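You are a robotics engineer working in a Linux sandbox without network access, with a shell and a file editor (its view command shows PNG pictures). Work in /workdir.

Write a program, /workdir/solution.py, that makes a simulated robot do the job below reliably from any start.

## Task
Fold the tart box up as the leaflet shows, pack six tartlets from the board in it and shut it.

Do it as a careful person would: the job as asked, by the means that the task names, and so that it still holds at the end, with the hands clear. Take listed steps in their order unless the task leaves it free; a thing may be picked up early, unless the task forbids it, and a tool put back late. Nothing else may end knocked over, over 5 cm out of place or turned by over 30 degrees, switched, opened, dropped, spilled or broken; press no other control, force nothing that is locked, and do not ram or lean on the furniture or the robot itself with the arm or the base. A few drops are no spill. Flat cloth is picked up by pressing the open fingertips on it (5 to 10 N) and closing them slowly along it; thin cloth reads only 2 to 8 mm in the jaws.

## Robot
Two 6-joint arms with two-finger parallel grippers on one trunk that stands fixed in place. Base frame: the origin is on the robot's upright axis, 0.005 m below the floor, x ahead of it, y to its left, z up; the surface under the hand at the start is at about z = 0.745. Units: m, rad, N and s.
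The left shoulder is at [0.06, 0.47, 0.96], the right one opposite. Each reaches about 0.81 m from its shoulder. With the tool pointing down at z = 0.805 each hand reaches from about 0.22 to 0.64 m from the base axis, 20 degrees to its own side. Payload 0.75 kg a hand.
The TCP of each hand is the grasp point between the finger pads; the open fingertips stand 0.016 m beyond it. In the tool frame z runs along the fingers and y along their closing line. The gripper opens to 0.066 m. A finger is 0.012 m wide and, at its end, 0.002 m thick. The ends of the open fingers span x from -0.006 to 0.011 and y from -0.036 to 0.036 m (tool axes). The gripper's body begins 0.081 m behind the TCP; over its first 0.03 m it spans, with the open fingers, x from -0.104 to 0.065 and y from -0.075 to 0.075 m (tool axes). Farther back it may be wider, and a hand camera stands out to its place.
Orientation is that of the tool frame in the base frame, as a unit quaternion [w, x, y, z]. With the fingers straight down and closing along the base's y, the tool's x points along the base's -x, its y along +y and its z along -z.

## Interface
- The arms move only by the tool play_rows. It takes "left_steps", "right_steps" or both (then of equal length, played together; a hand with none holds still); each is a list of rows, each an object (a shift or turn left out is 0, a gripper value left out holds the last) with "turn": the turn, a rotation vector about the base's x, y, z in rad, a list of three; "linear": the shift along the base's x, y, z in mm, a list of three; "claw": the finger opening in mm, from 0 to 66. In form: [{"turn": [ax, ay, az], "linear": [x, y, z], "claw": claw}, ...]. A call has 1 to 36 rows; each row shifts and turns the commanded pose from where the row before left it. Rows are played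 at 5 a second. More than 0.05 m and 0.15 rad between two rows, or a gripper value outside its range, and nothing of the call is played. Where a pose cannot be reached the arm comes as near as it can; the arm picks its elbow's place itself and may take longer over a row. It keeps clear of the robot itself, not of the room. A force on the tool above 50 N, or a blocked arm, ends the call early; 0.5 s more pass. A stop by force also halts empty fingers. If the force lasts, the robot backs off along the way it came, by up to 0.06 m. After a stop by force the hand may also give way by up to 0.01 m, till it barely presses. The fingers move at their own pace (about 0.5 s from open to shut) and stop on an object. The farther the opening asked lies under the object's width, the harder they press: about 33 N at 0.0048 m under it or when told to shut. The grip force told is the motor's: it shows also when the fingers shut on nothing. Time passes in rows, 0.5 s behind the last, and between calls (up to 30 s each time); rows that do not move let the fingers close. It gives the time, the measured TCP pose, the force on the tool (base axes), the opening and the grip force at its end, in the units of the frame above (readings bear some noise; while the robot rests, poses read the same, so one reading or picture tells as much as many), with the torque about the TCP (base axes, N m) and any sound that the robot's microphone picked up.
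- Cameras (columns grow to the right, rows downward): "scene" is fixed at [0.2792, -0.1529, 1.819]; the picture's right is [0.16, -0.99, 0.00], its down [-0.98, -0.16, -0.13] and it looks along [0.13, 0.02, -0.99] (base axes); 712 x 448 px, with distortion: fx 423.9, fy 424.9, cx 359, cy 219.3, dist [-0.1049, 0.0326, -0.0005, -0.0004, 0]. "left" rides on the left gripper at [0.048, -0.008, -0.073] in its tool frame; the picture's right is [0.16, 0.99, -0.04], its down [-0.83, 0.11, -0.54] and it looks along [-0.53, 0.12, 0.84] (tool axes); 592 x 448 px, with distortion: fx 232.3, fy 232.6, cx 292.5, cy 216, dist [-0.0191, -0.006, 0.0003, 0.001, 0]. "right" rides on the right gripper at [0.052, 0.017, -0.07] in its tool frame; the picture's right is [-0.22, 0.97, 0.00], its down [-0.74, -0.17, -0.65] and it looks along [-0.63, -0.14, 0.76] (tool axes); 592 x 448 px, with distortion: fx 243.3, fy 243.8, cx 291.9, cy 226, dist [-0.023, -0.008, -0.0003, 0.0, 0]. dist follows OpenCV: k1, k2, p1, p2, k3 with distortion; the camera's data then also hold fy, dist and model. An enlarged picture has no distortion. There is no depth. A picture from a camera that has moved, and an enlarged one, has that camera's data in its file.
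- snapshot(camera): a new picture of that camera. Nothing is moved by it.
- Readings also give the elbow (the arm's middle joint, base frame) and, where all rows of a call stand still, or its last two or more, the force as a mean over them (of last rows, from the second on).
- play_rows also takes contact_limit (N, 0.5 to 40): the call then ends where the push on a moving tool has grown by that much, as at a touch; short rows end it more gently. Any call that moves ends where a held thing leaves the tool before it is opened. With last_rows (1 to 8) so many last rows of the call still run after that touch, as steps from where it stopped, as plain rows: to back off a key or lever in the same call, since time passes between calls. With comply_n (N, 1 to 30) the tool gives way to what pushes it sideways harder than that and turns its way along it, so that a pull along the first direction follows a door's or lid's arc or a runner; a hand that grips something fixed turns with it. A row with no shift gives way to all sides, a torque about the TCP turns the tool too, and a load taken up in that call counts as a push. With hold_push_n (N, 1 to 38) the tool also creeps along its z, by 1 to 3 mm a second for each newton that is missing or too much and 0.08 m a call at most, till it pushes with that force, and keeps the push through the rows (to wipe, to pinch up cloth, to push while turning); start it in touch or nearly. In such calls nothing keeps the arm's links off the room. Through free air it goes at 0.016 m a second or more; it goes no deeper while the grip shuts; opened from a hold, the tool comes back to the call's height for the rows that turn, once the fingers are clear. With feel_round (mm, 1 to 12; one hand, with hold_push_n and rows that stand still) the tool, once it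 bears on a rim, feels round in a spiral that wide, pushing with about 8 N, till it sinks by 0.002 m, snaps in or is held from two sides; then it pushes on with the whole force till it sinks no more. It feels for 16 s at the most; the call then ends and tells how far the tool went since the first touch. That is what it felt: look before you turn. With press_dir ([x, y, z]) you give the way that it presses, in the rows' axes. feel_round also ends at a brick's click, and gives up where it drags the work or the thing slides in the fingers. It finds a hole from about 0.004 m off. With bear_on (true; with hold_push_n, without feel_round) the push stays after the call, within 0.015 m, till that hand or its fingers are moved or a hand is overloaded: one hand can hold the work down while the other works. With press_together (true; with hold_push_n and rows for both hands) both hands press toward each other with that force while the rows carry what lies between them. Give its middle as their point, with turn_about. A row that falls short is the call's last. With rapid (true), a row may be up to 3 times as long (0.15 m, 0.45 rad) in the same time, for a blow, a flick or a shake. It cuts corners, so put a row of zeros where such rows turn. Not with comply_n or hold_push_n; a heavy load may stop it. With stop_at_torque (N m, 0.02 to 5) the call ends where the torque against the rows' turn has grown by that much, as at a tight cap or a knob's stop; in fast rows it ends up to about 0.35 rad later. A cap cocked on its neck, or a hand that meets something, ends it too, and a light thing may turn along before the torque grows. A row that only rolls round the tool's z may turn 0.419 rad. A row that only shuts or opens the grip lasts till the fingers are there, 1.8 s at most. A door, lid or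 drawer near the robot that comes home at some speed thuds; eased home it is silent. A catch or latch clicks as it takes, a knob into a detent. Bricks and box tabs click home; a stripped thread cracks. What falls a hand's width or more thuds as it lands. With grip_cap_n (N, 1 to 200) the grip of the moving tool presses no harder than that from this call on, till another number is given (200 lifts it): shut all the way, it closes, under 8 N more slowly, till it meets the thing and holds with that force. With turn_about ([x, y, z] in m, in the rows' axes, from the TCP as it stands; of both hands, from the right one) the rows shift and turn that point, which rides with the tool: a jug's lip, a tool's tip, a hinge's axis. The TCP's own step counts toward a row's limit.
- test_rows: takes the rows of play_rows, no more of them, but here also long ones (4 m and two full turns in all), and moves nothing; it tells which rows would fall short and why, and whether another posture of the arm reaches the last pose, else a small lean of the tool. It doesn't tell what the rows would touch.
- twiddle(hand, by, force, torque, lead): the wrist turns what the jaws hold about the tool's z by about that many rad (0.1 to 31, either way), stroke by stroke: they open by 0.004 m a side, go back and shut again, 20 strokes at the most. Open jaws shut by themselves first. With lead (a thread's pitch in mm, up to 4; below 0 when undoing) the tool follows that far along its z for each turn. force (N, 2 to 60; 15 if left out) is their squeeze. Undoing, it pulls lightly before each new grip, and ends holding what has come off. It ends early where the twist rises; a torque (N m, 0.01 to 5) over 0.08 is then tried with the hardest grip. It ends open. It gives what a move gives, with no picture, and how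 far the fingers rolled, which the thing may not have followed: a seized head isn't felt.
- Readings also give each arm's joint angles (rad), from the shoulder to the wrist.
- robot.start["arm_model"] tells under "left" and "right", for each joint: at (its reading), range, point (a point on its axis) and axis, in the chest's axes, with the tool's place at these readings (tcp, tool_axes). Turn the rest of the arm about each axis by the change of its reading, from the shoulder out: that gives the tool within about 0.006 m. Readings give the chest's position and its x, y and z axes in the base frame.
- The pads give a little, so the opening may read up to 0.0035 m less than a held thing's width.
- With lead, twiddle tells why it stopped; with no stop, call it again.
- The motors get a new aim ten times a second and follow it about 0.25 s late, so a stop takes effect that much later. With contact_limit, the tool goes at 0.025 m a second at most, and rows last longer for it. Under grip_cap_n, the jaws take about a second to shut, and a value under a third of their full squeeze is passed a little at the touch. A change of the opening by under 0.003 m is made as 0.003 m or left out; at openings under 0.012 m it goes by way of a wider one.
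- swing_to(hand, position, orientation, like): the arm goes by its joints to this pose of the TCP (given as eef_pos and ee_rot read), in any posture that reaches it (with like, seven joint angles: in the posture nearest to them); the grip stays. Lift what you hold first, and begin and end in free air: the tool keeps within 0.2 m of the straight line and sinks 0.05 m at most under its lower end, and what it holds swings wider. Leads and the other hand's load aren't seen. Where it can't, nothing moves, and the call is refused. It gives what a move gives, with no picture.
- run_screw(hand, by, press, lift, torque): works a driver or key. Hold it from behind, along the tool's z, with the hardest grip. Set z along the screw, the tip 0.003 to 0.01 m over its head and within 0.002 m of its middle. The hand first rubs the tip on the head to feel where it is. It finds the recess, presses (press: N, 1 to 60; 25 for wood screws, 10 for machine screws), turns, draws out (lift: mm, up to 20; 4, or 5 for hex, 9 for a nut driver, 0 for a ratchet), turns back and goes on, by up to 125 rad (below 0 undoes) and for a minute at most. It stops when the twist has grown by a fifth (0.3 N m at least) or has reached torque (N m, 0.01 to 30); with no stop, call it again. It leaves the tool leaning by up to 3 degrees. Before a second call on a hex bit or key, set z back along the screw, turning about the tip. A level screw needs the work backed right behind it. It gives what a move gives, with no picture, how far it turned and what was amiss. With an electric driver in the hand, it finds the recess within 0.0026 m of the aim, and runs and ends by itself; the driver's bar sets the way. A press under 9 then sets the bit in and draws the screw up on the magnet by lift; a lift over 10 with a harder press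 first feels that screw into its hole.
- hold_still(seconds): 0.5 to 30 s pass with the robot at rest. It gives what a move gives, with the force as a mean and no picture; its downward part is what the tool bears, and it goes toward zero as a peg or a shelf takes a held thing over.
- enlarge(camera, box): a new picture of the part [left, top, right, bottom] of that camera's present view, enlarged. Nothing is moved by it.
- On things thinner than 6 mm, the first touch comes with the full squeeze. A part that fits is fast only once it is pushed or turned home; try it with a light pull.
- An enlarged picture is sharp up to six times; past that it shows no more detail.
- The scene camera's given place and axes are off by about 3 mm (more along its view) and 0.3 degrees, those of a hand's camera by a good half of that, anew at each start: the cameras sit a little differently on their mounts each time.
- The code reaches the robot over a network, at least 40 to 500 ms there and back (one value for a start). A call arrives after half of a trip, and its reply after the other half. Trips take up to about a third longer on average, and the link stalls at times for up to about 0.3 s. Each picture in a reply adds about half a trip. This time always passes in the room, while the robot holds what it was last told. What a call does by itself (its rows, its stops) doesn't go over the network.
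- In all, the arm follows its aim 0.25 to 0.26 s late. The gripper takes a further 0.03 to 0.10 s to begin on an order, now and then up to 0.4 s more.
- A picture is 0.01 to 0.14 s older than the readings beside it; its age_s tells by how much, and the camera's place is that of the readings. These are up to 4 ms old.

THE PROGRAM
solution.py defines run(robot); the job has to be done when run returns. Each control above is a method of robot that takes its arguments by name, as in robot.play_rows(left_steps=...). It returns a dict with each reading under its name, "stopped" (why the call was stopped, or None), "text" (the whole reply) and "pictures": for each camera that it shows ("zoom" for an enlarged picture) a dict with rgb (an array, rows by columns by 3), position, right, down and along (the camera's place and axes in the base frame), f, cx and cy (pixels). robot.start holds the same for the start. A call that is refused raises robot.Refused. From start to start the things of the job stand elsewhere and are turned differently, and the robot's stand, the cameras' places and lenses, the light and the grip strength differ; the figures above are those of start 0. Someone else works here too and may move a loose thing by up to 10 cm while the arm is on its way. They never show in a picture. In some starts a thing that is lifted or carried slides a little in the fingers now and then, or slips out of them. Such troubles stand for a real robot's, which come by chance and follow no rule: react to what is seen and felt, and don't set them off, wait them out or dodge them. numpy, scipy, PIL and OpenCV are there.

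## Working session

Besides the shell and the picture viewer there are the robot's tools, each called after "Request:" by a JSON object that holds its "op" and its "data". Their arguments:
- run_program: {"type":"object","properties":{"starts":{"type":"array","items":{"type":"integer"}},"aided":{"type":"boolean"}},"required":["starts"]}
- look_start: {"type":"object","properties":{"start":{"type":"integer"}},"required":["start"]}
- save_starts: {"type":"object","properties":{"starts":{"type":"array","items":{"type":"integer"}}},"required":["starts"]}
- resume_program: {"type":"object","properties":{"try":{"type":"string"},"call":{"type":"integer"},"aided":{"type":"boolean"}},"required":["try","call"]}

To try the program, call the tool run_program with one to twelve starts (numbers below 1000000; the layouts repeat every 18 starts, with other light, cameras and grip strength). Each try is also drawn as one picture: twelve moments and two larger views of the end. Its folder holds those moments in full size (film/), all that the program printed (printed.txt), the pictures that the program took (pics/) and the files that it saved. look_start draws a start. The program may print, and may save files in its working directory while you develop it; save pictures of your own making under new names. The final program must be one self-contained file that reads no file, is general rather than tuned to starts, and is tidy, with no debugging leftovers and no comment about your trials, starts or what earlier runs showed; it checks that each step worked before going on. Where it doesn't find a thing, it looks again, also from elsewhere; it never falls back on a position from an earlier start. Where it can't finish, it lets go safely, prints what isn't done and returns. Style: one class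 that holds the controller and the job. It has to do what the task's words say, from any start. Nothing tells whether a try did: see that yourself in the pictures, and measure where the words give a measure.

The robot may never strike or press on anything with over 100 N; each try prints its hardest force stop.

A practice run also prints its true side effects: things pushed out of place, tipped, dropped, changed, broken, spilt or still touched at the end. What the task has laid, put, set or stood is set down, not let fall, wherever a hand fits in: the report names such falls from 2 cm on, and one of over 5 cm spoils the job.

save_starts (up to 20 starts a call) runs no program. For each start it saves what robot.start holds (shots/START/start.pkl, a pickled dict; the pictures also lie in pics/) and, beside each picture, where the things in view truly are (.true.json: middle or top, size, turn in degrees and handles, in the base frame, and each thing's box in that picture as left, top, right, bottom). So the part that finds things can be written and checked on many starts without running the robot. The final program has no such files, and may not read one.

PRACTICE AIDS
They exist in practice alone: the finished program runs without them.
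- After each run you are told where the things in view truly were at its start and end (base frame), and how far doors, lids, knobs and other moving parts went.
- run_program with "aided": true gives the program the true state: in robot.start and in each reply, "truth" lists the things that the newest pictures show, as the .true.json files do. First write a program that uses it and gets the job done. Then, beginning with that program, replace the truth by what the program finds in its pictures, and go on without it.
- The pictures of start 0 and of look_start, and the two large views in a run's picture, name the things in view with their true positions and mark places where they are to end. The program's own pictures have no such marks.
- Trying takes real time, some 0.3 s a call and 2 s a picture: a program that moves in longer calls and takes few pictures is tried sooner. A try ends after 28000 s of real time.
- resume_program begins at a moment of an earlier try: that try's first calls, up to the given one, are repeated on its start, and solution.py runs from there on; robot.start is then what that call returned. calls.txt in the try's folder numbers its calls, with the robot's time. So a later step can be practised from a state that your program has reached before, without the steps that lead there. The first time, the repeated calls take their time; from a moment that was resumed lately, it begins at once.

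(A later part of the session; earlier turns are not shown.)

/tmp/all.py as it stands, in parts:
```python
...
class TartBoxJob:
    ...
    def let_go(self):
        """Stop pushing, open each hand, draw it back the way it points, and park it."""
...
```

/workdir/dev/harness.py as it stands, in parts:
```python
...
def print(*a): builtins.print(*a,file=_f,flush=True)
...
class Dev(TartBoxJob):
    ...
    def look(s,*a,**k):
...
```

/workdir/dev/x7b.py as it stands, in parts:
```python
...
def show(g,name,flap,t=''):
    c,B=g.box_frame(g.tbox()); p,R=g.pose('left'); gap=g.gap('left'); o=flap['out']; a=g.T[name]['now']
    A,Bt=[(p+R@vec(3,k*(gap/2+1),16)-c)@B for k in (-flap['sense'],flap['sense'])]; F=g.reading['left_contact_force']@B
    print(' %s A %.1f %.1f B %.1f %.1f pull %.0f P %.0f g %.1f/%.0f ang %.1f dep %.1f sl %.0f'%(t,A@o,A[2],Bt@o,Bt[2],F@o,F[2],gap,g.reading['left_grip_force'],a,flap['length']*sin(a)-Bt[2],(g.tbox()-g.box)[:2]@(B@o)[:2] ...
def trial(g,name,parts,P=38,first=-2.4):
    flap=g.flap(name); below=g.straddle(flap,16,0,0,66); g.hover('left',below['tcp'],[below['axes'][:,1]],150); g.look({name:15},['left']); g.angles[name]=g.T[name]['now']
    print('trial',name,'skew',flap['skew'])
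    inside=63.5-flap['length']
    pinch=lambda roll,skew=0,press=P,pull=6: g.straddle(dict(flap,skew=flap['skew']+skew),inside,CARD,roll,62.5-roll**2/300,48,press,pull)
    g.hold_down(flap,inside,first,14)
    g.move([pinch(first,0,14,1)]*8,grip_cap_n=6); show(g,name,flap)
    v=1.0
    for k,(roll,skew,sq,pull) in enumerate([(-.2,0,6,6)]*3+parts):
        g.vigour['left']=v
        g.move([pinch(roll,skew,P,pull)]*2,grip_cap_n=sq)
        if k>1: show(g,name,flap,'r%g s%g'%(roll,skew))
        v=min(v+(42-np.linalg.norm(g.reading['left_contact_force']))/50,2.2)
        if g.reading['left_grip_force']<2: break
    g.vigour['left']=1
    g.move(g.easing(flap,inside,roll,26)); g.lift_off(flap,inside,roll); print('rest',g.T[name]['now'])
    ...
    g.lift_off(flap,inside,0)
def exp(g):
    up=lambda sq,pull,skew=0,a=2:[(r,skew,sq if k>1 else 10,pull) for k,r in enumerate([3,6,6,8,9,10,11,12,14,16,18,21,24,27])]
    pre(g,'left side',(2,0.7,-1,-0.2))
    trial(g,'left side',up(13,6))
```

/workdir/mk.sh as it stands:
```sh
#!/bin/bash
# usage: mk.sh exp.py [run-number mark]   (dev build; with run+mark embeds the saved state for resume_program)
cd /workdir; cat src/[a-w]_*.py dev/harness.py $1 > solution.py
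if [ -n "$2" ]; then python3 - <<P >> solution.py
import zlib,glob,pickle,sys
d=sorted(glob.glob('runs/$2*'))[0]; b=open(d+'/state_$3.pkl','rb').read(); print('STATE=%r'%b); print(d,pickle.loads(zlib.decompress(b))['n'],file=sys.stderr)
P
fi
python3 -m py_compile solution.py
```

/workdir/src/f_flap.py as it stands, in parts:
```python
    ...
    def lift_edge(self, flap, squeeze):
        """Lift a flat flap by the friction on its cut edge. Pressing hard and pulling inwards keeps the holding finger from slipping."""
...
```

Request:
{"op": "run_program", "data": {"starts": [303,308,235], "aided": true}}

```text
start 303: the program ran to its end; ended at 853 s after 419 calls; force stops 0; side effects: none; picture: runs/152_start303/film.png
truly, at the start (base frame, m): tart box middle [0.407, 0.137, 0.733], turned -8.0 degrees; tartlet middle [0.531, -0.232, 0.755], turned -52.0 degrees; tart box inside top [0.408, 0.139, 0.735], turned -8.0 degrees; tartlet middle [0.598, -0.152, 0.755], turned 95.0 degrees; tartlet middle [0.498, -0.154, 0.755], turned -68.0 degrees; tartlet middle [0.621, -0.256, 0.755], turned 143.0 degrees; tartlet middle [0.533, -0.092, 0.755], turned 136.0 degrees; tartlet middle [0.664, -0.208, 0.755], turned -11.0 degrees; tart box front wall middle [0.392, 0.028, 0.733], turned to -0.0 degrees (shut 90.0, open 0.0); tart box wall top middle [0.389, 0.001, 0.733], turned to -0.0 degrees (shut 90.0, open 0.0); tart box left side middle [0.288, 0.154, 0.733], turned to 0.0 degrees (shut 90.0, open 0.0); tart box right side middle [0.526, 0.121, 0.733], turned to 0.0 degrees (shut 90.0, open 0.0); tart box inner wall middle [0.385, -0.025, 0.733], turned to 0.0 degrees (shut 90.0, open 0.0); tart box left front ear middle [0.273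, 0.042, 0.733], turned to -0.0 degrees (shut 90.0, open 0.0); tart box back wall middle [0.422, 0.247, 0.733], turned to -0.0 degrees (shut 90.0, open 0.0); tart box right front ear middle [0.511, 0.01, 0.733], turned to -0.0 degrees (shut 90.0, open 0.0)
truly, at the end (base frame, m): tart box middle [0.427, 0.118, 0.733], turned -8.0 degrees; tartlet middle [0.531, -0.232, 0.755], turned -52.0 degrees; tart box inside top [0.427, 0.12, 0.735], turned -8.0 degrees; tartlet middle [0.598, -0.152, 0.755], turned 95.0 degrees; tartlet middle [0.498, -0.154, 0.755], turned -68.0 degrees; tartlet middle [0.621, -0.256, 0.755], turned 143.0 degrees; tartlet middle [0.533, -0.092, 0.755], turned 136.0 degrees; tartlet middle [0.664, -0.208, 0.755], turned -11.0 degrees; tart box left lid wing middle [0.353, 0.35, 0.744], turned to 36.1 degrees (shut 90.0, open 0.0); tart box lid flap middle [0.472, 0.429, 0.741], turned to 23.5 degrees (shut 90.0, open 0.0)
truly, parts that move: tart box front wall turns from 90 (shut) to 0 (open) degrees: -0 at the start, -0 to 0.1 on the way, 0 at the end; tart box wall top turns from 90 (shut) to 0 (open) degrees: -0 at the start, -0 to -0 on the way, -0 at the end; tart box left side turns from 90 (shut) to 0 (open) degrees: 0 at the start, 0 to 51 on the way, 24.1 at the end; tart box right side turns from 90 (shut) to 0 (open) degrees: 0 at the start, -0.1 to 0 on the way, 0 at the end; tart box inner wall turns from 90 (shut) to 0 (open) degrees: 0 at the start, 0 to 0 on the way, -0 at the end; tart box left front ear turns from 90 (shut) to 0 (open) degrees: -0 at the start, -0 to -0 on the way, -0 at the end; tart box back wall turns from 90 (shut) to 0 (open) degrees: -0 at the start, -0.1 to 0.1 on the way, -0 at the end; tart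 box right front ear turns from 90 (shut) to 0 (open) degrees: -0 at the start, -0 to 0.1 on the way, 0.1 at the end

start 308: the program ran to its end; ended at 342 s after 138 calls; force stops 0; side effects: none; picture: runs/152_start308/film.png
truly, at the start (base frame, m): tart box middle [0.428, 0.078, 0.745], turned -5.0 degrees; tartlet middle [0.35, -0.295, 0.766], turned 111.0 degrees; tart box inside top [0.428, 0.08, 0.747], turned -5.0 degrees; tartlet middle [0.441, -0.308, 0.766], turned 89.0 degrees; tartlet middle [0.535, -0.261, 0.766], turned 9.0 degrees; tartlet middle [0.457, -0.24, 0.766], turned 149.0 degrees; tartlet middle [0.39, -0.235, 0.766], turned -42.0 degrees; tartlet middle [0.519, -0.362, 0.766], turned 107.0 degrees; tart box left front ear middle [0.298, -0.022, 0.745], turned to -0.0 degrees (shut 90.0, open 0.0); tart box left side middle [0.308, 0.089, 0.745], turned to 0.0 degrees (shut 90.0, open 0.0); tart box front wall middle [0.417, -0.032, 0.745], turned to -0.0 degrees (shut 90.0, open 0.0); tart box wall top middle [0.415, -0.058, 0.745], turned to -0.0 degrees (shut 90.0, open 0.0); tart box inner wall middle [0.412, -0.085, 0.745], turned to 0.0 degrees (shut 90.0, open 0.0); tart box left back ear middle [0.318, 0.199, 0.745], turned to 0.0 degrees (shut 90.0, open 0.0); board middle [0.453, -0.285, 0.75], turned -111.0 degrees; tart box right front ear middle [0.537, -0.045, 0.745], turned to -0.0 degrees (shut 90.0, open 0.0)
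truly, at the end (base frame, m): tart box middle [0.427, 0.081, 0.745], turned -6.0 degrees; tartlet middle [0.35, -0.295, 0.766], turned 111.0 degrees; tart box inside top [0.427, 0.083, 0.747], turned -6.0 degrees; tartlet middle [0.441, -0.308, 0.766], turned 89.0 degrees; tartlet middle [0.535, -0.261, 0.766], turned 9.0 degrees; tartlet middle [0.457, -0.24, 0.766], turned 149.0 degrees; tartlet middle [0.39, -0.235, 0.766], turned -42.0 degrees; tartlet middle [0.519, -0.362, 0.766], turned 107.0 degrees; tart box lid flap middle [0.46, 0.392, 0.756], turned to 34.8 degrees (shut 90.0, open 0.0); tart box lid middle [0.45, 0.295, 0.745], turned to 0.0 degrees (shut 90.0, open 0.0); tart box right lid wing middle [0.56, 0.286, 0.745], turned to 0.1 degrees (shut 90.0, open 0.0); tart box left lid wing middle [0.342, 0.31, 0.752], turned to 20.8 degrees (shut 90.0, open 0.0); tart box back wall middle [0.438, 0.191, 0.745], turned to -0.0 degrees (shut 90.0, open 0.0); tart box right back ear middle [0.558, 0.177, 0.745], turned to 0.0 degrees (shut 90.0, open 0.0); tart box left back ear middle [0.32, 0.203, 0.752], turned to 0.0 degrees (shut 90.0, open 0.0); tart box right side middle [0.546, 0.068, 0.745], turned to 0.0 degrees (shut 90.0, open 0.0)
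truly, parts that move: tart box left front ear turns from 90 (shut) to 0 (open) degrees: -0 at the start, -0 to -0 on the way, 0 at the end; tart box left side turns from 90 (shut) to 0 (open) degrees: 0 at the start, 0 to 40.7 on the way, 16.8 at the end; tart box front wall turns from 90 (shut) to 0 (open) degrees: -0 at the start, -0 to -0 on the way, 0 at the end; tart box wall top turns from 90 (shut) to 0 (open) degrees: -0 at the start, -0 to -0 on the way, -0 at the end; tart box inner wall turns from 90 (shut) to 0 (open) degrees: 0 at the start, 0 to 0 on the way, -0 at the end; tart box left back ear turns from 90 (shut) to 0 (open) degrees: 0 at the start, 0 to 0 on the way, 0 at the end; tart box right front ear turns from 90 (shut) to 0 (open) degrees: -0 at the start, -0 to -0 on the way, -0 at the end; tart box lid flap turns from 90 (shut) to 0 (open) degrees: 0 at the start, 0 to 71.5 on the way, 34.8 at the end

start 235: the program ran to its end; ended at 608 s after 302 calls; force stops 3, the hardest at 54 N; side effects: none; picture: runs/152_start235/film.png
truly, at the start (base frame, m): tart box middle [0.391, 0.235, 0.742], turned 10.0 degrees; tartlet middle [0.488, -0.198, 0.763], turned -54.0 degrees; tart box inside top [0.391, 0.237, 0.743], turned 10.0 degrees; tartlet middle [0.394, -0.262, 0.763], turned 91.0 degrees; tartlet middle [0.463, -0.292, 0.763], turned -55.0 degrees; tartlet middle [0.383, -0.202, 0.763], turned 24.0 degrees; tartlet middle [0.312, -0.253, 0.763], turned -78.0 degrees; tartlet middle [0.317, -0.185, 0.763], turned 72.0 degrees; tart box left front ear middle [0.292, 0.104, 0.742], turned to -0.0 degrees (shut 90.0, open 0.0); tart box inner wall middle [0.419, 0.074, 0.742], turned to 0.0 degrees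 (shut 90.0, open 0.0); tart box wall top middle [0.415, 0.1, 0.742], turned to -0.0 degrees (shut 90.0, open 0.0); tart box front wall middle [0.41, 0.126, 0.742], turned to -0.0 degrees (shut 90.0, open 0.0); tart box left side middle [0.273, 0.215, 0.742], turned to 0.0 degrees (shut 90.0, open 0.0); board middle [0.388, -0.228, 0.746], turned 83.0 degrees; tart box right front ear middle [0.529, 0.145, 0.742], turned to -0.0 degrees (shut 90.0, open 0.0); tart box right side middle [0.51, 0.256, 0.742], turned to 0.0 degrees (shut 90.0, open 0.0)
truly, at the end (base frame, m): tart box middle [0.377, 0.227, 0.742], turned 9.0 degrees; tartlet middle [0.488, -0.198, 0.763], turned -54.0 degrees; tart box inside top [0.376, 0.229, 0.743], turned 9.0 degrees; tartlet middle [0.394, -0.262, 0.763], turned 91.0 degrees; tartlet middle [0.463, -0.292, 0.763], turned -55.0 degrees; tartlet middle [0.383, -0.202, 0.763], turned 24.0 degrees; tartlet middle [0.312, -0.253, 0.763], turned -78.0 degrees; tartlet middle [0.317, -0.185, 0.763], turned 72.0 degrees; tart box lid flap middle [0.328, 0.539, 0.742], turned to 0.4 degrees (shut 90.0, open 0.0); tart box left lid wing middle [0.234, 0.426, 0.742], turned to 0.4 degrees (shut 90.0, open 0.0); tart box lid middle [0.343, 0.44, 0.742], turned to 0.0 degrees (shut 90.0, open 0.0); tart box right lid wing middle [0.452, 0.46, 0.742], turned to 0.4 degrees (shut 90.0, open 0.0); tart box left back ear middle [0.243, 0.317, 0.751], turned to 0.0 degrees (shut 90.0, open 0.0); tart box back wall middle [0.36, 0.336, 0.742], turned to -0.0 degrees (shut 90.0, open 0.0); board middle [0.388, -0.228, 0.746], turned 83.0 degrees
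truly, parts that move: tart box left front ear turns from 90 (shut) to 0 (open) degrees: -0 at the start, -0 to -0 on the way, 0 at the end; tart box inner wall turns from 90 (shut) to 0 (open) degrees: 0 at the start, 0 to 0 on the way, -0 at the end; tart box wall top turns from 90 (shut) to 0 (open) degrees: -0 at the start, -0 to -0 on the way, -0 at the end; tart box front wall turns from 90 (shut) to 0 (open) degrees: -0 at the start, -0 to 0.1 on the way, 0.1 at the end; tart box left side turns from 90 (shut) to 0 (open) degrees: 0 at the start, 0 to 51 on the way, 22.2 at the end; tart box right front ear turns from 90 (shut) to 0 (open) degrees: -0 at the start, -0 to -0 on the way, 0 at the end; tart box right side turns from 90 (shut) to 0 (open) degrees: 0 at the start, 0 to 62.4 on the way, 28.7 at the end; tart box lid flap turns from 90 (shut) to 0 (open) degrees: 0 at the start, 0 to 9.6 on the way, 0.4 at the end
```

```bash
cd /workdir && for r in runs/152_*; do echo "== $r"; grep -v -E " look |^edge|^== |^blank|^left \[|^right \[" $r/out.txt | cut -c1-230; done
```

```text
== runs/152_start235
  lift ls 15 sk 0 0.1/6/27 0.1/0/18 0.1/5/14 3/5/35 4/6/38 3/5/41 4/12/42 9/15/41 11/15/40 14/12/44 0/0/35 0/0/18 -> 0.1 (1 0 -1)
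  lift ls 14 sk 0 3.0/7/25 1.1/0/17 1.0/8/17 4/8/35 4/7/42 4/7/41 4/12/41 10/12/42 12/11/40 15/13/43 18/12/42 21/14/42 35/9/40 13/0/22 -> 12.7 (3 -0 0)
  lift ls 18 sk 0 12.8/8/26 12.8/0/19 14.9/6/18 18/6/35 18/4/42 18/5/43 19/13/39 24/11/43 27/10/40 29/9/41 32/9/41 35/8/42 51/2/39 22/0/21 -> 21.7 (3 -1 0)
  lift ls 12 sk 0 24.8/5/27 22.8/0/17 25.7/5/18 35/4/36 36/4/40 36/4/39 38/5/40 44/2/39 23/0/17 -> 22.7 (-0 -0 -1)
  lift ls 21 sk 0 27.8/5/28 22.6/0/19 25.7/5/20 29/3/35 35/4/40 35/4/42 35/3/40 41/1/40 22/0/20 -> 22.3 (3 -1 -1)
  lift rs 15 sk 0 2.2/4/17 1.2/0/27 1.3/6/15 4/6/38 4/6/43 4/5/40 4/13/40 9/12/47 12/15/42 15/15/42 18/15/42 20/14/41 34/8/37 12/0/23 -> 11.9 (-9 0 0)
  lift rs 14 sk 0 15.1/5/17 14.1/0/27 14.3/6/15 18/5/38 18/5/43 18/5/42 19/12/44 25/12/41 28/13/41 30/12/42 34/12/43 38/11/43 62/1/36 29/0/22 -> 28.8 (-3 0 0)
  !! ["left hand out of reach, approached as far as the arm can: row 9 (row 9: the arm would meet the robot's body; short by 0.009 m and 0.0 rad)"]
  !! ["left hand out of reach, approached as far as the arm can: row 1 (row 1: the arm would meet the robot's body; short by 0.021 m and 0.017 rad)"]
  !! ["left hand out of reach, approached as far as the arm can: row 1 (row 1: the arm would meet the robot's body; short by 0.021 m and 0.017 rad)"]
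  !! ["left hand out of reach, approached as far as the arm can: row 1 (row 1: the arm would meet the robot's body; short by 0.021 m and 0.017 rad)"]
  !! ["left hand out of reach, approached as far as the arm can: row 1 (row 1: the arm would meet the robot's body; short by 0.026 m and 0.017 rad)"]
  !! ["left hand out of reach, approached as far as the arm can: row 1 (row 1: the arm would meet the robot's body; short by 0.032 m and 0.017 rad)"]
  !! ["left hand out of reach, approached as far as the arm can: row 1 (row 1: the arm would meet the robot's body; short by 0.029 m and 0.052 rad)"]
  !! ["left hand out of reach, approached as far as the arm can: row 1 (row 1: the arm would meet the robot's body; short by 0.03 m and 0.017 rad)"]
  !! ["left hand out of reach, approached as far as the arm can: row 1 (row 1: the arm would meet the robot's body; short by 0.03 m and 0.052 rad)"]
  !! ["left hand out of reach, approached as far as the arm can: row 1 (row 1: the arm would meet the robot's body; short by 0.034 m and 0.052 rad)"]
  !! ["left hand out of reach, approached as far as the arm can: row 1 (row 1: the arm would meet the robot's body; short by 0.036 m and 0.07 rad)"]
  !! ["left hand out of reach, approached as far as the arm can: row 1 (row 1: the arm would meet the robot's body; short by 0.038 m and 0.07 rad)"]
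  !! ['stopped in row 2 (left hand): the force on the tool passed its limit at 52 N (the readings are from after the stop); the commanded pose is now the measured one']
  lift llw 15 sk 24 0.0/0/1 0.0/0/2 0.0/0/2 0/0/3 0/0/2 0/0/2 0/0/3 -> 0.4 (2 1 -0)
stopped in row 2 (left hand): the force on the tool passed its limit at 52 N (the readings
224 let_go: L(-94.0 183.6 46.2) F(-0 1 -4) g66.0/0 box=(4 0 -0)
226 let_go: R(-235.4 -779.1 287.9) F(-1 -1 -3) g66.0/0 
  lift rlw 15 sk -24 2.6/5/31 0.1/0/45 0.2/5/25 2/4/38 2/4/41 2/7/40 2/16/41 8/15/45 10/15/42 12/14/41 0/0/43 0/0/31 -> 0.3 (-3 -0 -1)
  !! ['stopped in row 1 (left hand): the force on the tool passed its limit at 52 N (the readings are from after the stop); the commanded pose is now the measured one']
  lift rlw 14 sk -24 3.7/7/16 1.0/0/26 1.0/7/18 3/7/35 3/7/39 3/6/38 3/13/40 -> 0.4 (-8 0 -0)
stopped in row 1 (left hand): the force on the tool passed its limit at 52 N (the readings
262 let_go: L(94.9 212.1 45.6) F(-2 -0 -5) g66.0/0 box=(-8 1 -0)
264 let_go: R(-221.5 -783.4 284.6) F(-0 -1 -3) g66.0/0 
  lift lf 15 sk -12 3.0/7/14 1.2/0/29 1.2/4/25 2/6/31 2/7/37 2/7/38 2/13/40 7/16/46 10/16/40 0/0/34 0/0/16 -> 0.2 (1 -2 -0)
  !! ['stopped in row 1 (left hand): the force on the tool passed its limit at 54 N (the readings are from after the stop); the commanded pose is now the measured one']
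  lift lf 14 sk -12 2.8/6/12 1.2/0/28 1.2/5/26 2/11/26 2/6/34 2/7/39 2/13/44 -> 0.4 (1 -1 -0)
stopped in row 1 (left hand): the force on the tool passed its limit at 54 N (the readings
299 let_go: L(9.4 306.6 50.1) F(-1 -0 -4) g64.9/0 box=(0 -2 -0)
301 let_go: R(-209.5 -781.5 285.0) F(-0 -0 -3) g66.0/0 
== runs/152_start303
  lift ls 15 sk 0 3.0/8/22 1.1/0/17 1.0/6/19 4/6/37 4/6/40 4/6/40 4/13/39 10/16/42 12/16/42 15/15/42 18/14/43 21/13/42 8/0/36 8/0/20 -> 8.0 (7 -3 0)
  lift ls 14 sk 0 10.9/6/21 10.5/0/16 10.4/6/17 14/6/33 14/5/37 14/5/40 14/13/41 19/12/43 22/12/42 25/12/43 29/12/42 31/12/41 45/9/41 19/0/21 -> 19.2 (8 -2 -0)
  lift ls 18 sk 0 26.0/5/22 20.3/0/16 20.4/5/20 24/5/35 24/4/39 25/4/42 45/6/38 51/1/39 23/0/16 -> 22.8 (0 2 -0)
  lift ls 12 sk -12 32.1/5/20 22.5/0/16 25.2/4/18 35/4/32 35/3/37 40/4/39 44/4/40 50/2/37 23/0/19 -> 23.2 (1 1 0)
  lift ls 21 sk -12 31.7/4/20 23.3/0/15 25.3/4/18 38/4/33 38/3/36 43/5/38 43/4/40 49/1/40 24/0/16 -> 23.7 (2 1 0)
  lift ls 15 sk -12 30.8/7/22 23.8/0/15 26.2/4/16 36/4/31 41/4/37 41/4/38 41/4/41 47/1/39 24/0/20 -> 23.8 (2 0 -0)
  lift ls 11 sk -12 37.5/5/20 23.5/0/15 23.9/4/18 37/4/33 42/5/34 43/3/38 43/3/39 48/1/38 24/0/17 -> 24.0 (2 -1 -0)
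  lift ls 24 sk -12 33.5/4/21 23.8/0/15 26.6/4/19 31/6/31 31/6/38 31/6/39 42/4/38 49/0/41 24/0/19 -> 24.2 (3 -1 0)
the left side won't come up
176 let_go: L(-110.7 8.1 105.6) F(-1 -0 -3) g66.0/0 box=(3 -1 0)
178 let_go: R(-112.6 -828.1 304.2) F(-0 -0 -3) g66.0/0 
  lift rs 15 sk 0 -0.1/0/24 -0.0/0/1 -0.0/0/12 -0/0/30 -0/0/23 -> -0.0 (10 -3 -1)
  lift rs 14 sk 0 -> -0.0 (1 -0 -0)
the left arm can't reach there
197 let_go: L(79.8 57.6 207.7) F(6 -3 -1) g65.8/0 
199 let_go: R(-113.1 -830.9 302.5) F(1 1 -3) g66.0/0 
  lift llw 15 sk 0 3.6/8/24 1.1/0/14 1.1/7/19 4/7/31 4/7/37 4/7/38 4/13/39 10/16/43 13/15/41 16/15/42 18/14/43 21/13/43 44/10/46 17/0/17 -> 17.2 (10 -1 1)
  lift llw 14 sk 0 22.4/4/19 18.7/0/13 18.8/7/21 23/6/32 24/5/38 24/6/38 32/12/38 38/12/42 42/12/41 45/12/41 48/11/43 51/11/43 76/0/42 36/0/19 -> 36.3 (1 1 0)
  lift rlw 15 sk -24 1.7/8/19 1.4/0/30 1.5/6/21 3/7/44 3/6/40 3/6/44 4/13/42 8/16/41 11/16/43 13/15/42 17/14/41 19/14/41 42/7/39 17/0/33 -> 16.6 (-9 3 -1)
  lift rlw 14 sk -24 18.6/6/16 18.3/0/34 18.3/4/18 20/2/43 21/7/36 21/7/44 21/13/46 27/13/41 30/12/42 33/12/42 35/13/42 38/11/42 68/0/40 32/0/35 -> 31.6 (-6 2 -1)
  lift lf 15 sk 0 2.3/5/11 1.3/0/26 1.3/8/24 3/8/34 4/7/40 4/7/41 4/13/44 8/16/43 11/16/42 13/15/41 16/15/41 18/14/41 42/6/41 16/0/19 -> 15.8 (-1 -5 1)
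  lift lf 14 sk 0 20.6/5/15 17.4/0/28 17.9/7/24 22/6/34 22/5/43 22/5/43 39/5/42 45/2/41 20/0/18 -> 19.5 (1 -1 0)
  lift lf 18 sk 0 24.9/5/12 19.4/0/29 19.4/4/25 23/4/35 23/4/42 23/3/43 44/4/39 49/0/42 22/0/18 -> 22.0 (2 -1 -0)
  lift lf 12 sk 0 27.1/5/14 22.0/0/30 22.0/4/26 37/2/36 46/2/40 22/0/20 -> 21.5 (-2 0 1)
  lift lf 21 sk 0 31.0/4/13 22.3/0/28 22.3/4/23 40/2/30 40/2/45 22/0/20 -> 22.2 (1 -1 0)
  lift lf 15 sk 0 33.9/4/13 22.1/0/28 22.1/4/26 45/4/34 45/3/37 45/3/39 45/2/41 23/0/19 -> 22.8 (-1 1 0)
  lift lf 11 sk 0 33.1/5/12 22.3/0/29 22.3/3/27 30/3/33 42/4/39 42/3/42 42/3/41 47/0/45 23/0/18 -> 23.1 (-1 -2 -0)
  lift lf 24 sk 0 32.5/4/16 22.7/0/30 22.7/4/26 42/4/34 47/2/40 24/0/20 -> 23.5 (2 1 1)
the lid flap won't come up
416 let_go: L(-0.9 311.2 105.0) F(-0 -0 -4) g65.6/0 box=(2 1 1) lf=24
418 let_go: R(-116.8 -814.1 300.0) F(0 0 -4) g66.0/0 
== runs/152_start308
  lift ls 15 sk -24 2.2/13/24 1.2/0/17 1.2/5/25 5/7/41 5/7/41 5/7/41 4/16/41 10/15/41 13/14/42 16/14/41 19/13/41 22/17/41 41/13/41 17/0/19 -> 16.8 (-3 -0 -1)
  lift llw 15 sk 0 3.6/7/25 1.1/0/14 1.1/8/18 5/7/34 5/6/39 5/6/41 5/16/39 10/15/43 14/14/42 16/14/44 19/13/42 22/16/42 48/16/42 21/0/18 -> 20.9 (-1 -1 0)
  lift lf 15 sk 0 0.7/6/21 0.8/0/30 0.8/7/28 4/7/40 4/7/41 5/7/42 5/16/38 10/16/46 13/14/43 16/14/41 19/13/42 23/16/43 49/14/41 21/0/20 -> 21.3 (1 3 -0)
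  lift lf 14 sk 0 22.6/13/21 22.5/0/31 22.5/7/30 23/8/39 23/9/41 23/8/40 23/13/39 30/12/44 32/13/43 36/13/42 39/13/43 42/11/42 72/3/41 35/0/21 -> 34.8 (0 1 -0)
```

```bash
cd /workdir && grep -E " look |^edge" runs/152_start303/out.txt | paste - - | cut -c1-90 | head -24; sed -n 1,77p src/h_back.py
```

```text
41 look (-0 0 0)  338/2 	46 look (-0 0 -0) ls~-1 468/18 
edge ls 82.0 0.005	66 look (7 -2 0) ls~8 468/12 ls=8
edge ls 80.0 0.006	86 look (8 -1 0) ls~19 473/2 ls=19
edge ls 79.0 0.005	102 look (-0 2 -0) ls~23 478/3 ls=23
edge ls 80.0 0.004	117 look (1 0 -0) ls~24 480/3 
edge ls 23.0 0.004	133 look (2 1 -0) ls~24 486/4 ls=24
edge ls 24.0 0.005	148 look (2 0 -0) ls~24 481/2 
edge ls 24.0 0.006	163 look (2 -1 -0) ls~25 487/3 
edge ls 23.0 0.005	182 look (2 -1 -0) rs~1 374/71 box=0
edge rs 98.0 0.006	196 look (9 -1 -1) rs~2 322/125 rbe=1
edge rs 99.0 0.006	203 look (0 -1 0) llw~3 431/195 
edge llw 83.0 0.006	224 look (10 0 0) llw~20 516/111 llw=17
edge llw 80.0 0.007	245 look (1 0 0) llw~39 544/91 llw=36
edge llw 36.0 0.025	248 look (-0 0 -0) rlw~1 445/109 
edge rlw 91.0 0.006	268 look (-11 1 -1) rlw~24 388/166 rlw=17
edge rlw 16.0 0.01	288 look (-7 1 -1) rlw~38 381/170 rlw=32
edge rlw 33.0 0.031	291 look (0 -0 0) lf~-1 329/75 
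edge lf 90.0 0.004	312 look (-1 -6 0) lf~16 321/85 lf=16
edge lf 89.0 0.005	328 look (1 -2 1) lf~21 314/90 lf=20
edge lf 90.0 0.006	345 look (1 -1 0) lf~24 315/92 lf=22
edge lf 90.0 0.005	359 look (-3 -0 0) lf~23 317/87 
edge lf 90.0 0.006	372 look (-0 -1 0) lf~24 320/84 
edge lf 89.0 0.006	387 look (-2 -1 0) lf~25 316/86 lf=23
edge lf 90.0 0.006	404 look (-1 -3 0) lf~25 324/84 

    # ---- The back and the lid

    def astride(self, name, angles, place, along, sense):
        """The fingertips shut on a panel. The place and the way they point are given as on the flat blank."""
        axes, shift = panel_frames(angles)[name]
        return self.at(axes @ vec(*place, CARD / 2) + shift, axes @ along, axes[:, 2] * sense, 0)

    def hold_box(self):
        """The right hand takes the near side by its front end, with its bulk turned away from the lid."""
        grips = [self.astride("left side", {"left side": 89}, (-130.5, -46), X * cos(lean) + Y * sin(lean), sense)
                 for sense in (1, -1) for lean in (35, 40)]
        way = self.best_ways(right=[taking(grip, 30) + [dict(grip, push=-Z * 12)] for grip in grips if grip["axes"][2, 0] > 0])
        self.follow("right", [dict(way[1], tcp=way[1]["tcp"] + Z * 45)] + way[1:])
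        return way[-1]

    def release_box(self, grip):
        away = self.box_frame()[1] @ vec(-3, -16, 22)
        self.move(right=[backed(grip, 0, claw) for claw in (0, 30, 30)] + [dict(backed(grip, 0, 30), tcp=grip["tcp"] + away * k) for k in (1, (4, 4, 1))])

    def fold_back_ears(self, *names):
        """One finger pushes each ear round and squeezes it against its side, which the other finger backs."""
        def squeezing(sign, sense, lean):
            steps = [(-18, 38, 32), (-18, 38, 32), (8, 36, 18), (22, 27, 16), (30, 12, 16), (33, -5, 16), (31, -18, 14), (25, -27, 10),
                     (17, -32, 6), (11, -34, 4), (7, -35, 3), (7, -35, 3)]
            steps += steps[:3:-1] + [(30, 12, 16)]
            return [self.at(vec(sign * (96.5 - inside), 83.3 + behind, 28 if 0 < k < len(steps) - 1 else 75), Y * -sin(lean) - Z * cos(lean),
                            X * sense, inside + outside - 2, finger=-sign * sense, speed=9) for k, (inside, behind, outside) in enumerate(steps)]

        grip = self.hold_box()
        self.look()
        for name in names:
            sign = PANELS[PANELS[name][0]][1][0]
            self.follow("left", self.best_ways(left=[squeezing(sign, sense, lean) for sense in (1, -1) for lean in (0, 12)]))
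            self.angles[name] = 90
        self.release_box(grip)

    def fold_lid_wing(self, name):
        self.carry(name)
        self.raise_flap(name, 28)
        self.bend(self.flap(name), 174)

    def fold_lid_flap(self, name):
        self.raise_flap(name, 28)
        self.bend(self.flap(name), 113)

    def raise_back_wall(self, name):
        """The right hand tips the box; the left gets a finger under the lid and swings it up, which creases the back wall."""
        def sweep(sense, lean, aside):
            steps = [(262, 80), (246, 9), (196, 9)] + [(194 * cos(a), 194 * sin(a)) for a in (*range(12, 93, 10), 96, *range(90, 29, -10))]
            return [self.at(vec(0, 86.5 + s, z), about(Z, aside) @ vec(0, -sin(lean), -cos(lean)), Y * sense, 64, finger=sense, speed=12)
                    for s, z in steps + [(205, 70), (245, 90)]]

        self.carry("back")
        grip = self.hold_box()
        self.look()
        way = self.best_ways(left=[sweep(sense, lean, aside) for sense in (1, -1) for lean in (40, 45) for aside in (0, 15, 30)])
        self.move(right=[self.tipped(grip, -Y * 88, 8)])
        self.follow("left", way[:3])
        if self.lag("left")[1] < -7:
            self.move(way[1::-1])
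            self.move(right=[backed(grip, 0, 0)])
            raise Trouble("the finger doesn't get under the lid")
        self.move(right=[backed(grip, 0, 0), grip])
        self.move(way[3:])
        self.angles[name] = 28
        self.release_box(grip)

    def fold_back(self):
        self.carry("back")
        self.insist(self.fold_back_ears, 86, "left back ear", "right back ear")
        self.mark("be")  # DEV
        for side in ("right", "left"):
            self.insist(self.fold_lid_wing, 88, side + " lid wing")
        self.insist(self.fold_lid_flap, 45, "lid flap")
        self.mark("flat")  # DEV
        self.insist(self.raise_back_wall, 12, "back wall")
```

```bash
cd /workdir && python3 - <<'E'
s=open('dev/x7b.py').read()
s=s[:s.index('def trial')]+'''def exp(g):
    mv=g.move1
    for name,sq in (('lid flap',13),('right lid wing',13)):
        flap=g.flap(name); g.look(); print(name)
        def m(*x,**k):
            mv(*x,**k)
            if x[0] in('lift_edge','hold_down'): show(g,name,flap,'v%.2f'%g.vigour['left'])
        g.move1=m
        try: g.lift_edge(flap,sq)
        except Trouble as e: print(str(e)[:90]); g.let_go()
'''
open('dev/x7c.py','w').write(s)
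E
./mk.sh dev/x7c.py 152_start235 cal
```

```text
runs/152_start235 44
```

Request:
{"op": "resume_program", "data": {"try": "152_start235", "call": 44, "aided": true}}

```text
start 235: the program ran to its end; ended at 183 s after 37 calls; force stops 0; side effects: none; picture: runs/153_start235/film.png
truly, at the start (base frame, m): tart box middle [0.391, 0.235, 0.742], turned 10.0 degrees; tartlet middle [0.488, -0.198, 0.763], turned -54.0 degrees; tart box inside top [0.391, 0.237, 0.743], turned 10.0 degrees; tartlet middle [0.394, -0.262, 0.763], turned 91.0 degrees; tartlet middle [0.463, -0.292, 0.763], turned -55.0 degrees; tartlet middle [0.383, -0.202, 0.763], turned 24.0 degrees; tartlet middle [0.312, -0.253, 0.763], turned -78.0 degrees; tartlet middle [0.317, -0.185, 0.763], turned 72.0 degrees; tart box left front ear middle [0.292, 0.104, 0.742], turned to -0.0 degrees (shut 90.0, open 0.0); tart box inner wall middle [0.419, 0.074, 0.742], turned to 0.0 degrees (shut 90.0, open 0.0); tart box wall top middle [0.415, 0.1, 0.742], turned to -0.0 degrees (shut 90.0, open 0.0); tart box front wall middle [0.41, 0.126, 0.742], turned to -0.0 degrees (shut 90.0, open 0.0); tart box left side middle [0.273, 0.215, 0.742], turned to 0.0 degrees (shut 90.0, open 0.0); board middle [0.388, -0.228, 0.746], turned 83.0 degrees; tart box right front ear middle [0.529, 0.145, 0.742], turned to -0.0 degrees (shut 90.0, open 0.0); tart box right side middle [0.51, 0.256, 0.742], turned to 0.0 degrees (shut 90.0, open 0.0)
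truly, at the end (base frame, m): tart box middle [0.381, 0.231, 0.742], turned 10.0 degrees; tartlet middle [0.488, -0.198, 0.763], turned -54.0 degrees; tart box inside top [0.38, 0.233, 0.743], turned 10.0 degrees; tartlet middle [0.394, -0.262, 0.763], turned 91.0 degrees; tartlet middle [0.463, -0.292, 0.763], turned -55.0 degrees; tartlet middle [0.383, -0.202, 0.763], turned 24.0 degrees; tartlet middle [0.312, -0.253, 0.763], turned -78.0 degrees; tartlet middle [0.317, -0.185, 0.763], turned 72.0 degrees; tart box right lid wing middle [0.452, 0.465, 0.748], turned to 19.0 degrees (shut 90.0, open 0.0); tart box right back ear middle [0.48, 0.359, 0.742], turned to 0.0 degrees (shut 90.0, open 0.0); tart box lid middle [0.344, 0.443, 0.742], turned to 0.1 degrees (shut 90.0, open 0.0); tart box lid flap middle [0.328, 0.541, 0.748], turned to 18.1 degrees (shut 90.0, open 0.0); tart box back wall middle [0.362, 0.34, 0.742], turned to -0.1 degrees (shut 90.0, open 0.0); tart box right side middle [0.499, 0.251, 0.742], turned to 0.0 degrees (shut 90.0, open 0.0); tart box left lid wing middle [0.235, 0.428, 0.742], turned to 0.1 degrees (shut 90.0, open 0.0); tart box left back ear middle [0.244, 0.319, 0.742], turned to 0.0 degrees (shut 90.0, open 0.0)
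truly, parts that move: tart box left front ear turns from 90 (shut) to 0 (open) degrees: -0 at the start, -0 to -0 on the way, -0 at the end; tart box inner wall turns from 90 (shut) to 0 (open) degrees: 0 at the start, 0 to 0 on the way, 0 at the end; tart box wall top turns from 90 (shut) to 0 (open) degrees: -0 at the start, -0 to -0 on the way, -0 at the end; tart box front wall turns from 90 (shut) to 0 (open) degrees: -0 at the start, -0 to -0 on the way, -0 at the end; tart box left side turns from 90 (shut) to 0 (open) degrees: 0 at the start, 0 to 0 on the way, 0 at the end; tart box right front ear turns from 90 (shut) to 0 (open) degrees: -0 at the start, -0 to -0 on the way, -0 at the end; tart box right side turns from 90 (shut) to 0 (open) degrees: 0 at the start, 0 to 0 on the way, 0 at the end; tart box lid flap turns from 90 (shut) to 0 (open) degrees: 0 at the start, 0 to 44.2 on the way, 18.1 at the end
```

```bash
cd /workdir && cat $(ls -d runs/* | tail -1)/out.txt | cut -c1-150
```

```text
46 look (0 -0 0)  332/3 
lid flap
 v1.00 A 270.6 3.9 B 338.5 1.0 pull 0 P 25 g 66.0/0 ang 0.0 dep -1.0 sl -0
 v1.00 A 273.5 3.5 B 336.9 3.1 pull 4 P 13 g 61.4/4 ang 2.8 dep -1.2 sl 1
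 v1.00 A 273.8 3.3 B 341.8 0.6 pull -0 P 29 g 66.0/0 ang 1.2 dep 0.2 sl -0
 v1.00 A 273.7 3.2 B 338.0 0.8 pull 5 P 24 g 62.3/4 ang 1.2 dep 0.0 sl 3
 v1.00 A 273.4 2.9 B 336.3 2.1 pull 9 P 32 g 60.9/6 ang 2.1 dep -0.7 sl 3
 v1.09 A 273.5 2.6 B 336.4 2.1 pull 10 P 37 g 60.9/6 ang 2.3 dep -0.5 sl 3
 v1.10 A 273.4 2.6 B 336.3 2.1 pull 10 P 39 g 60.9/6 ang 2.3 dep -0.5 sl 3
 v1.13 A 273.4 2.6 B 336.1 2.1 pull 11 P 39 g 60.7/13 ang 2.3 dep -0.5 sl 3
 v1.15 A 273.3 2.4 B 335.8 5.5 pull 11 P 38 g 60.5/12 ang 7.7 dep -0.2 sl 3
 v1.11 A 273.3 2.5 B 335.4 7.7 pull 11 P 41 g 60.3/11 ang 10.6 dep -0.6 sl 3
 v1.14 A 273.3 2.7 B 334.9 9.9 pull 11 P 39 g 60.1/10 ang 13.7 dep -0.7 sl 3
 v1.13 A 273.3 2.5 B 334.4 11.8 pull 10 P 40 g 59.8/13 ang 17.0 dep -0.4 sl 3
 v1.10 A 273.2 2.3 B 333.8 13.1 pull 11 P 42 g 59.6/12 ang 19.1 dep -0.4 sl 3
 v1.17 A 277.3 3.3 B 324.4 28.2 pull 12 P 38 g 51.3/9 ang 44.2 dep -1.1 sl 3
 v1.00 A 279.7 3.7 B 338.3 34.6 pull 4 P 15 g 64.2/0 ang 18.1 dep -22.4 sl -1
64 look (-0 -3 0)  319/3 lf=18
right lid wing
 v1.00 A 66.4 4.2 B 134.1 1.2 pull 0 P 24 g 65.8/0 ang 0.1 dep -1.2 sl 1
 v1.00 A 67.6 3.9 B 132.1 3.4 pull 9 P 14 g 62.5/6 ang 3.0 dep -1.3 sl -1
 v1.00 A 68.0 3.7 B 135.3 0.5 pull -9 P 28 g 65.3/0 ang 1.2 dep 0.3 sl -1
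 v1.00 A 68.7 3.6 B 132.7 1.1 pull 7 P 14 g 62.0/6 ang 1.2 dep -0.3 sl -0
 v1.00 A 66.1 3.0 B 130.1 1.9 pull 14 P 32 g 62.0/6 ang 3.1 dep 0.1 sl -3
 v1.03 A 66.1 2.7 B 129.9 1.8 pull 15 P 36 g 61.8/6 ang 3.1 dep 0.3 sl -3
 v1.19 A 66.6 2.4 B 130.4 1.4 pull 13 P 32 g 61.8/5 ang 3.0 dep 0.6 sl -4
 v1.06 A 66.4 2.3 B 130.1 1.0 pull 15 P 43 g 61.8/13 ang 2.6 dep 0.7 sl -5
 v0.95 A 66.1 2.4 B 129.7 4.8 pull 19 P 44 g 61.6/12 ang 7.9 dep 0.5 sl -5
 v0.95 A 65.8 2.8 B 129.1 7.3 pull 17 P 40 g 61.4/11 ang 11.1 dep 0.2 sl -5
 v0.96 A 66.0 2.5 B 128.9 8.8 pull 15 P 39 g 61.2/11 ang 13.5 dep 0.2 sl -5
 v0.95 A 65.9 2.3 B 128.2 10.5 pull 15 P 39 g 60.9/13 ang 16.5 dep 0.5 sl -5
 v0.96 A 65.7 2.6 B 127.6 12.9 pull 15 P 39 g 60.7/12 ang 19.6 dep 0.1 sl -5
 v1.12 A 71.3 3.0 B 119.0 27.1 pull 12 P 32 g 51.5/9 ang 44.0 dep -0.3 sl -7
 v1.00 A 76.1 3.8 B 135.7 33.8 pull -4 P 19 g 64.7/0 ang 19.0 dep -21.2 sl -10
== mark end 81 t=183
```

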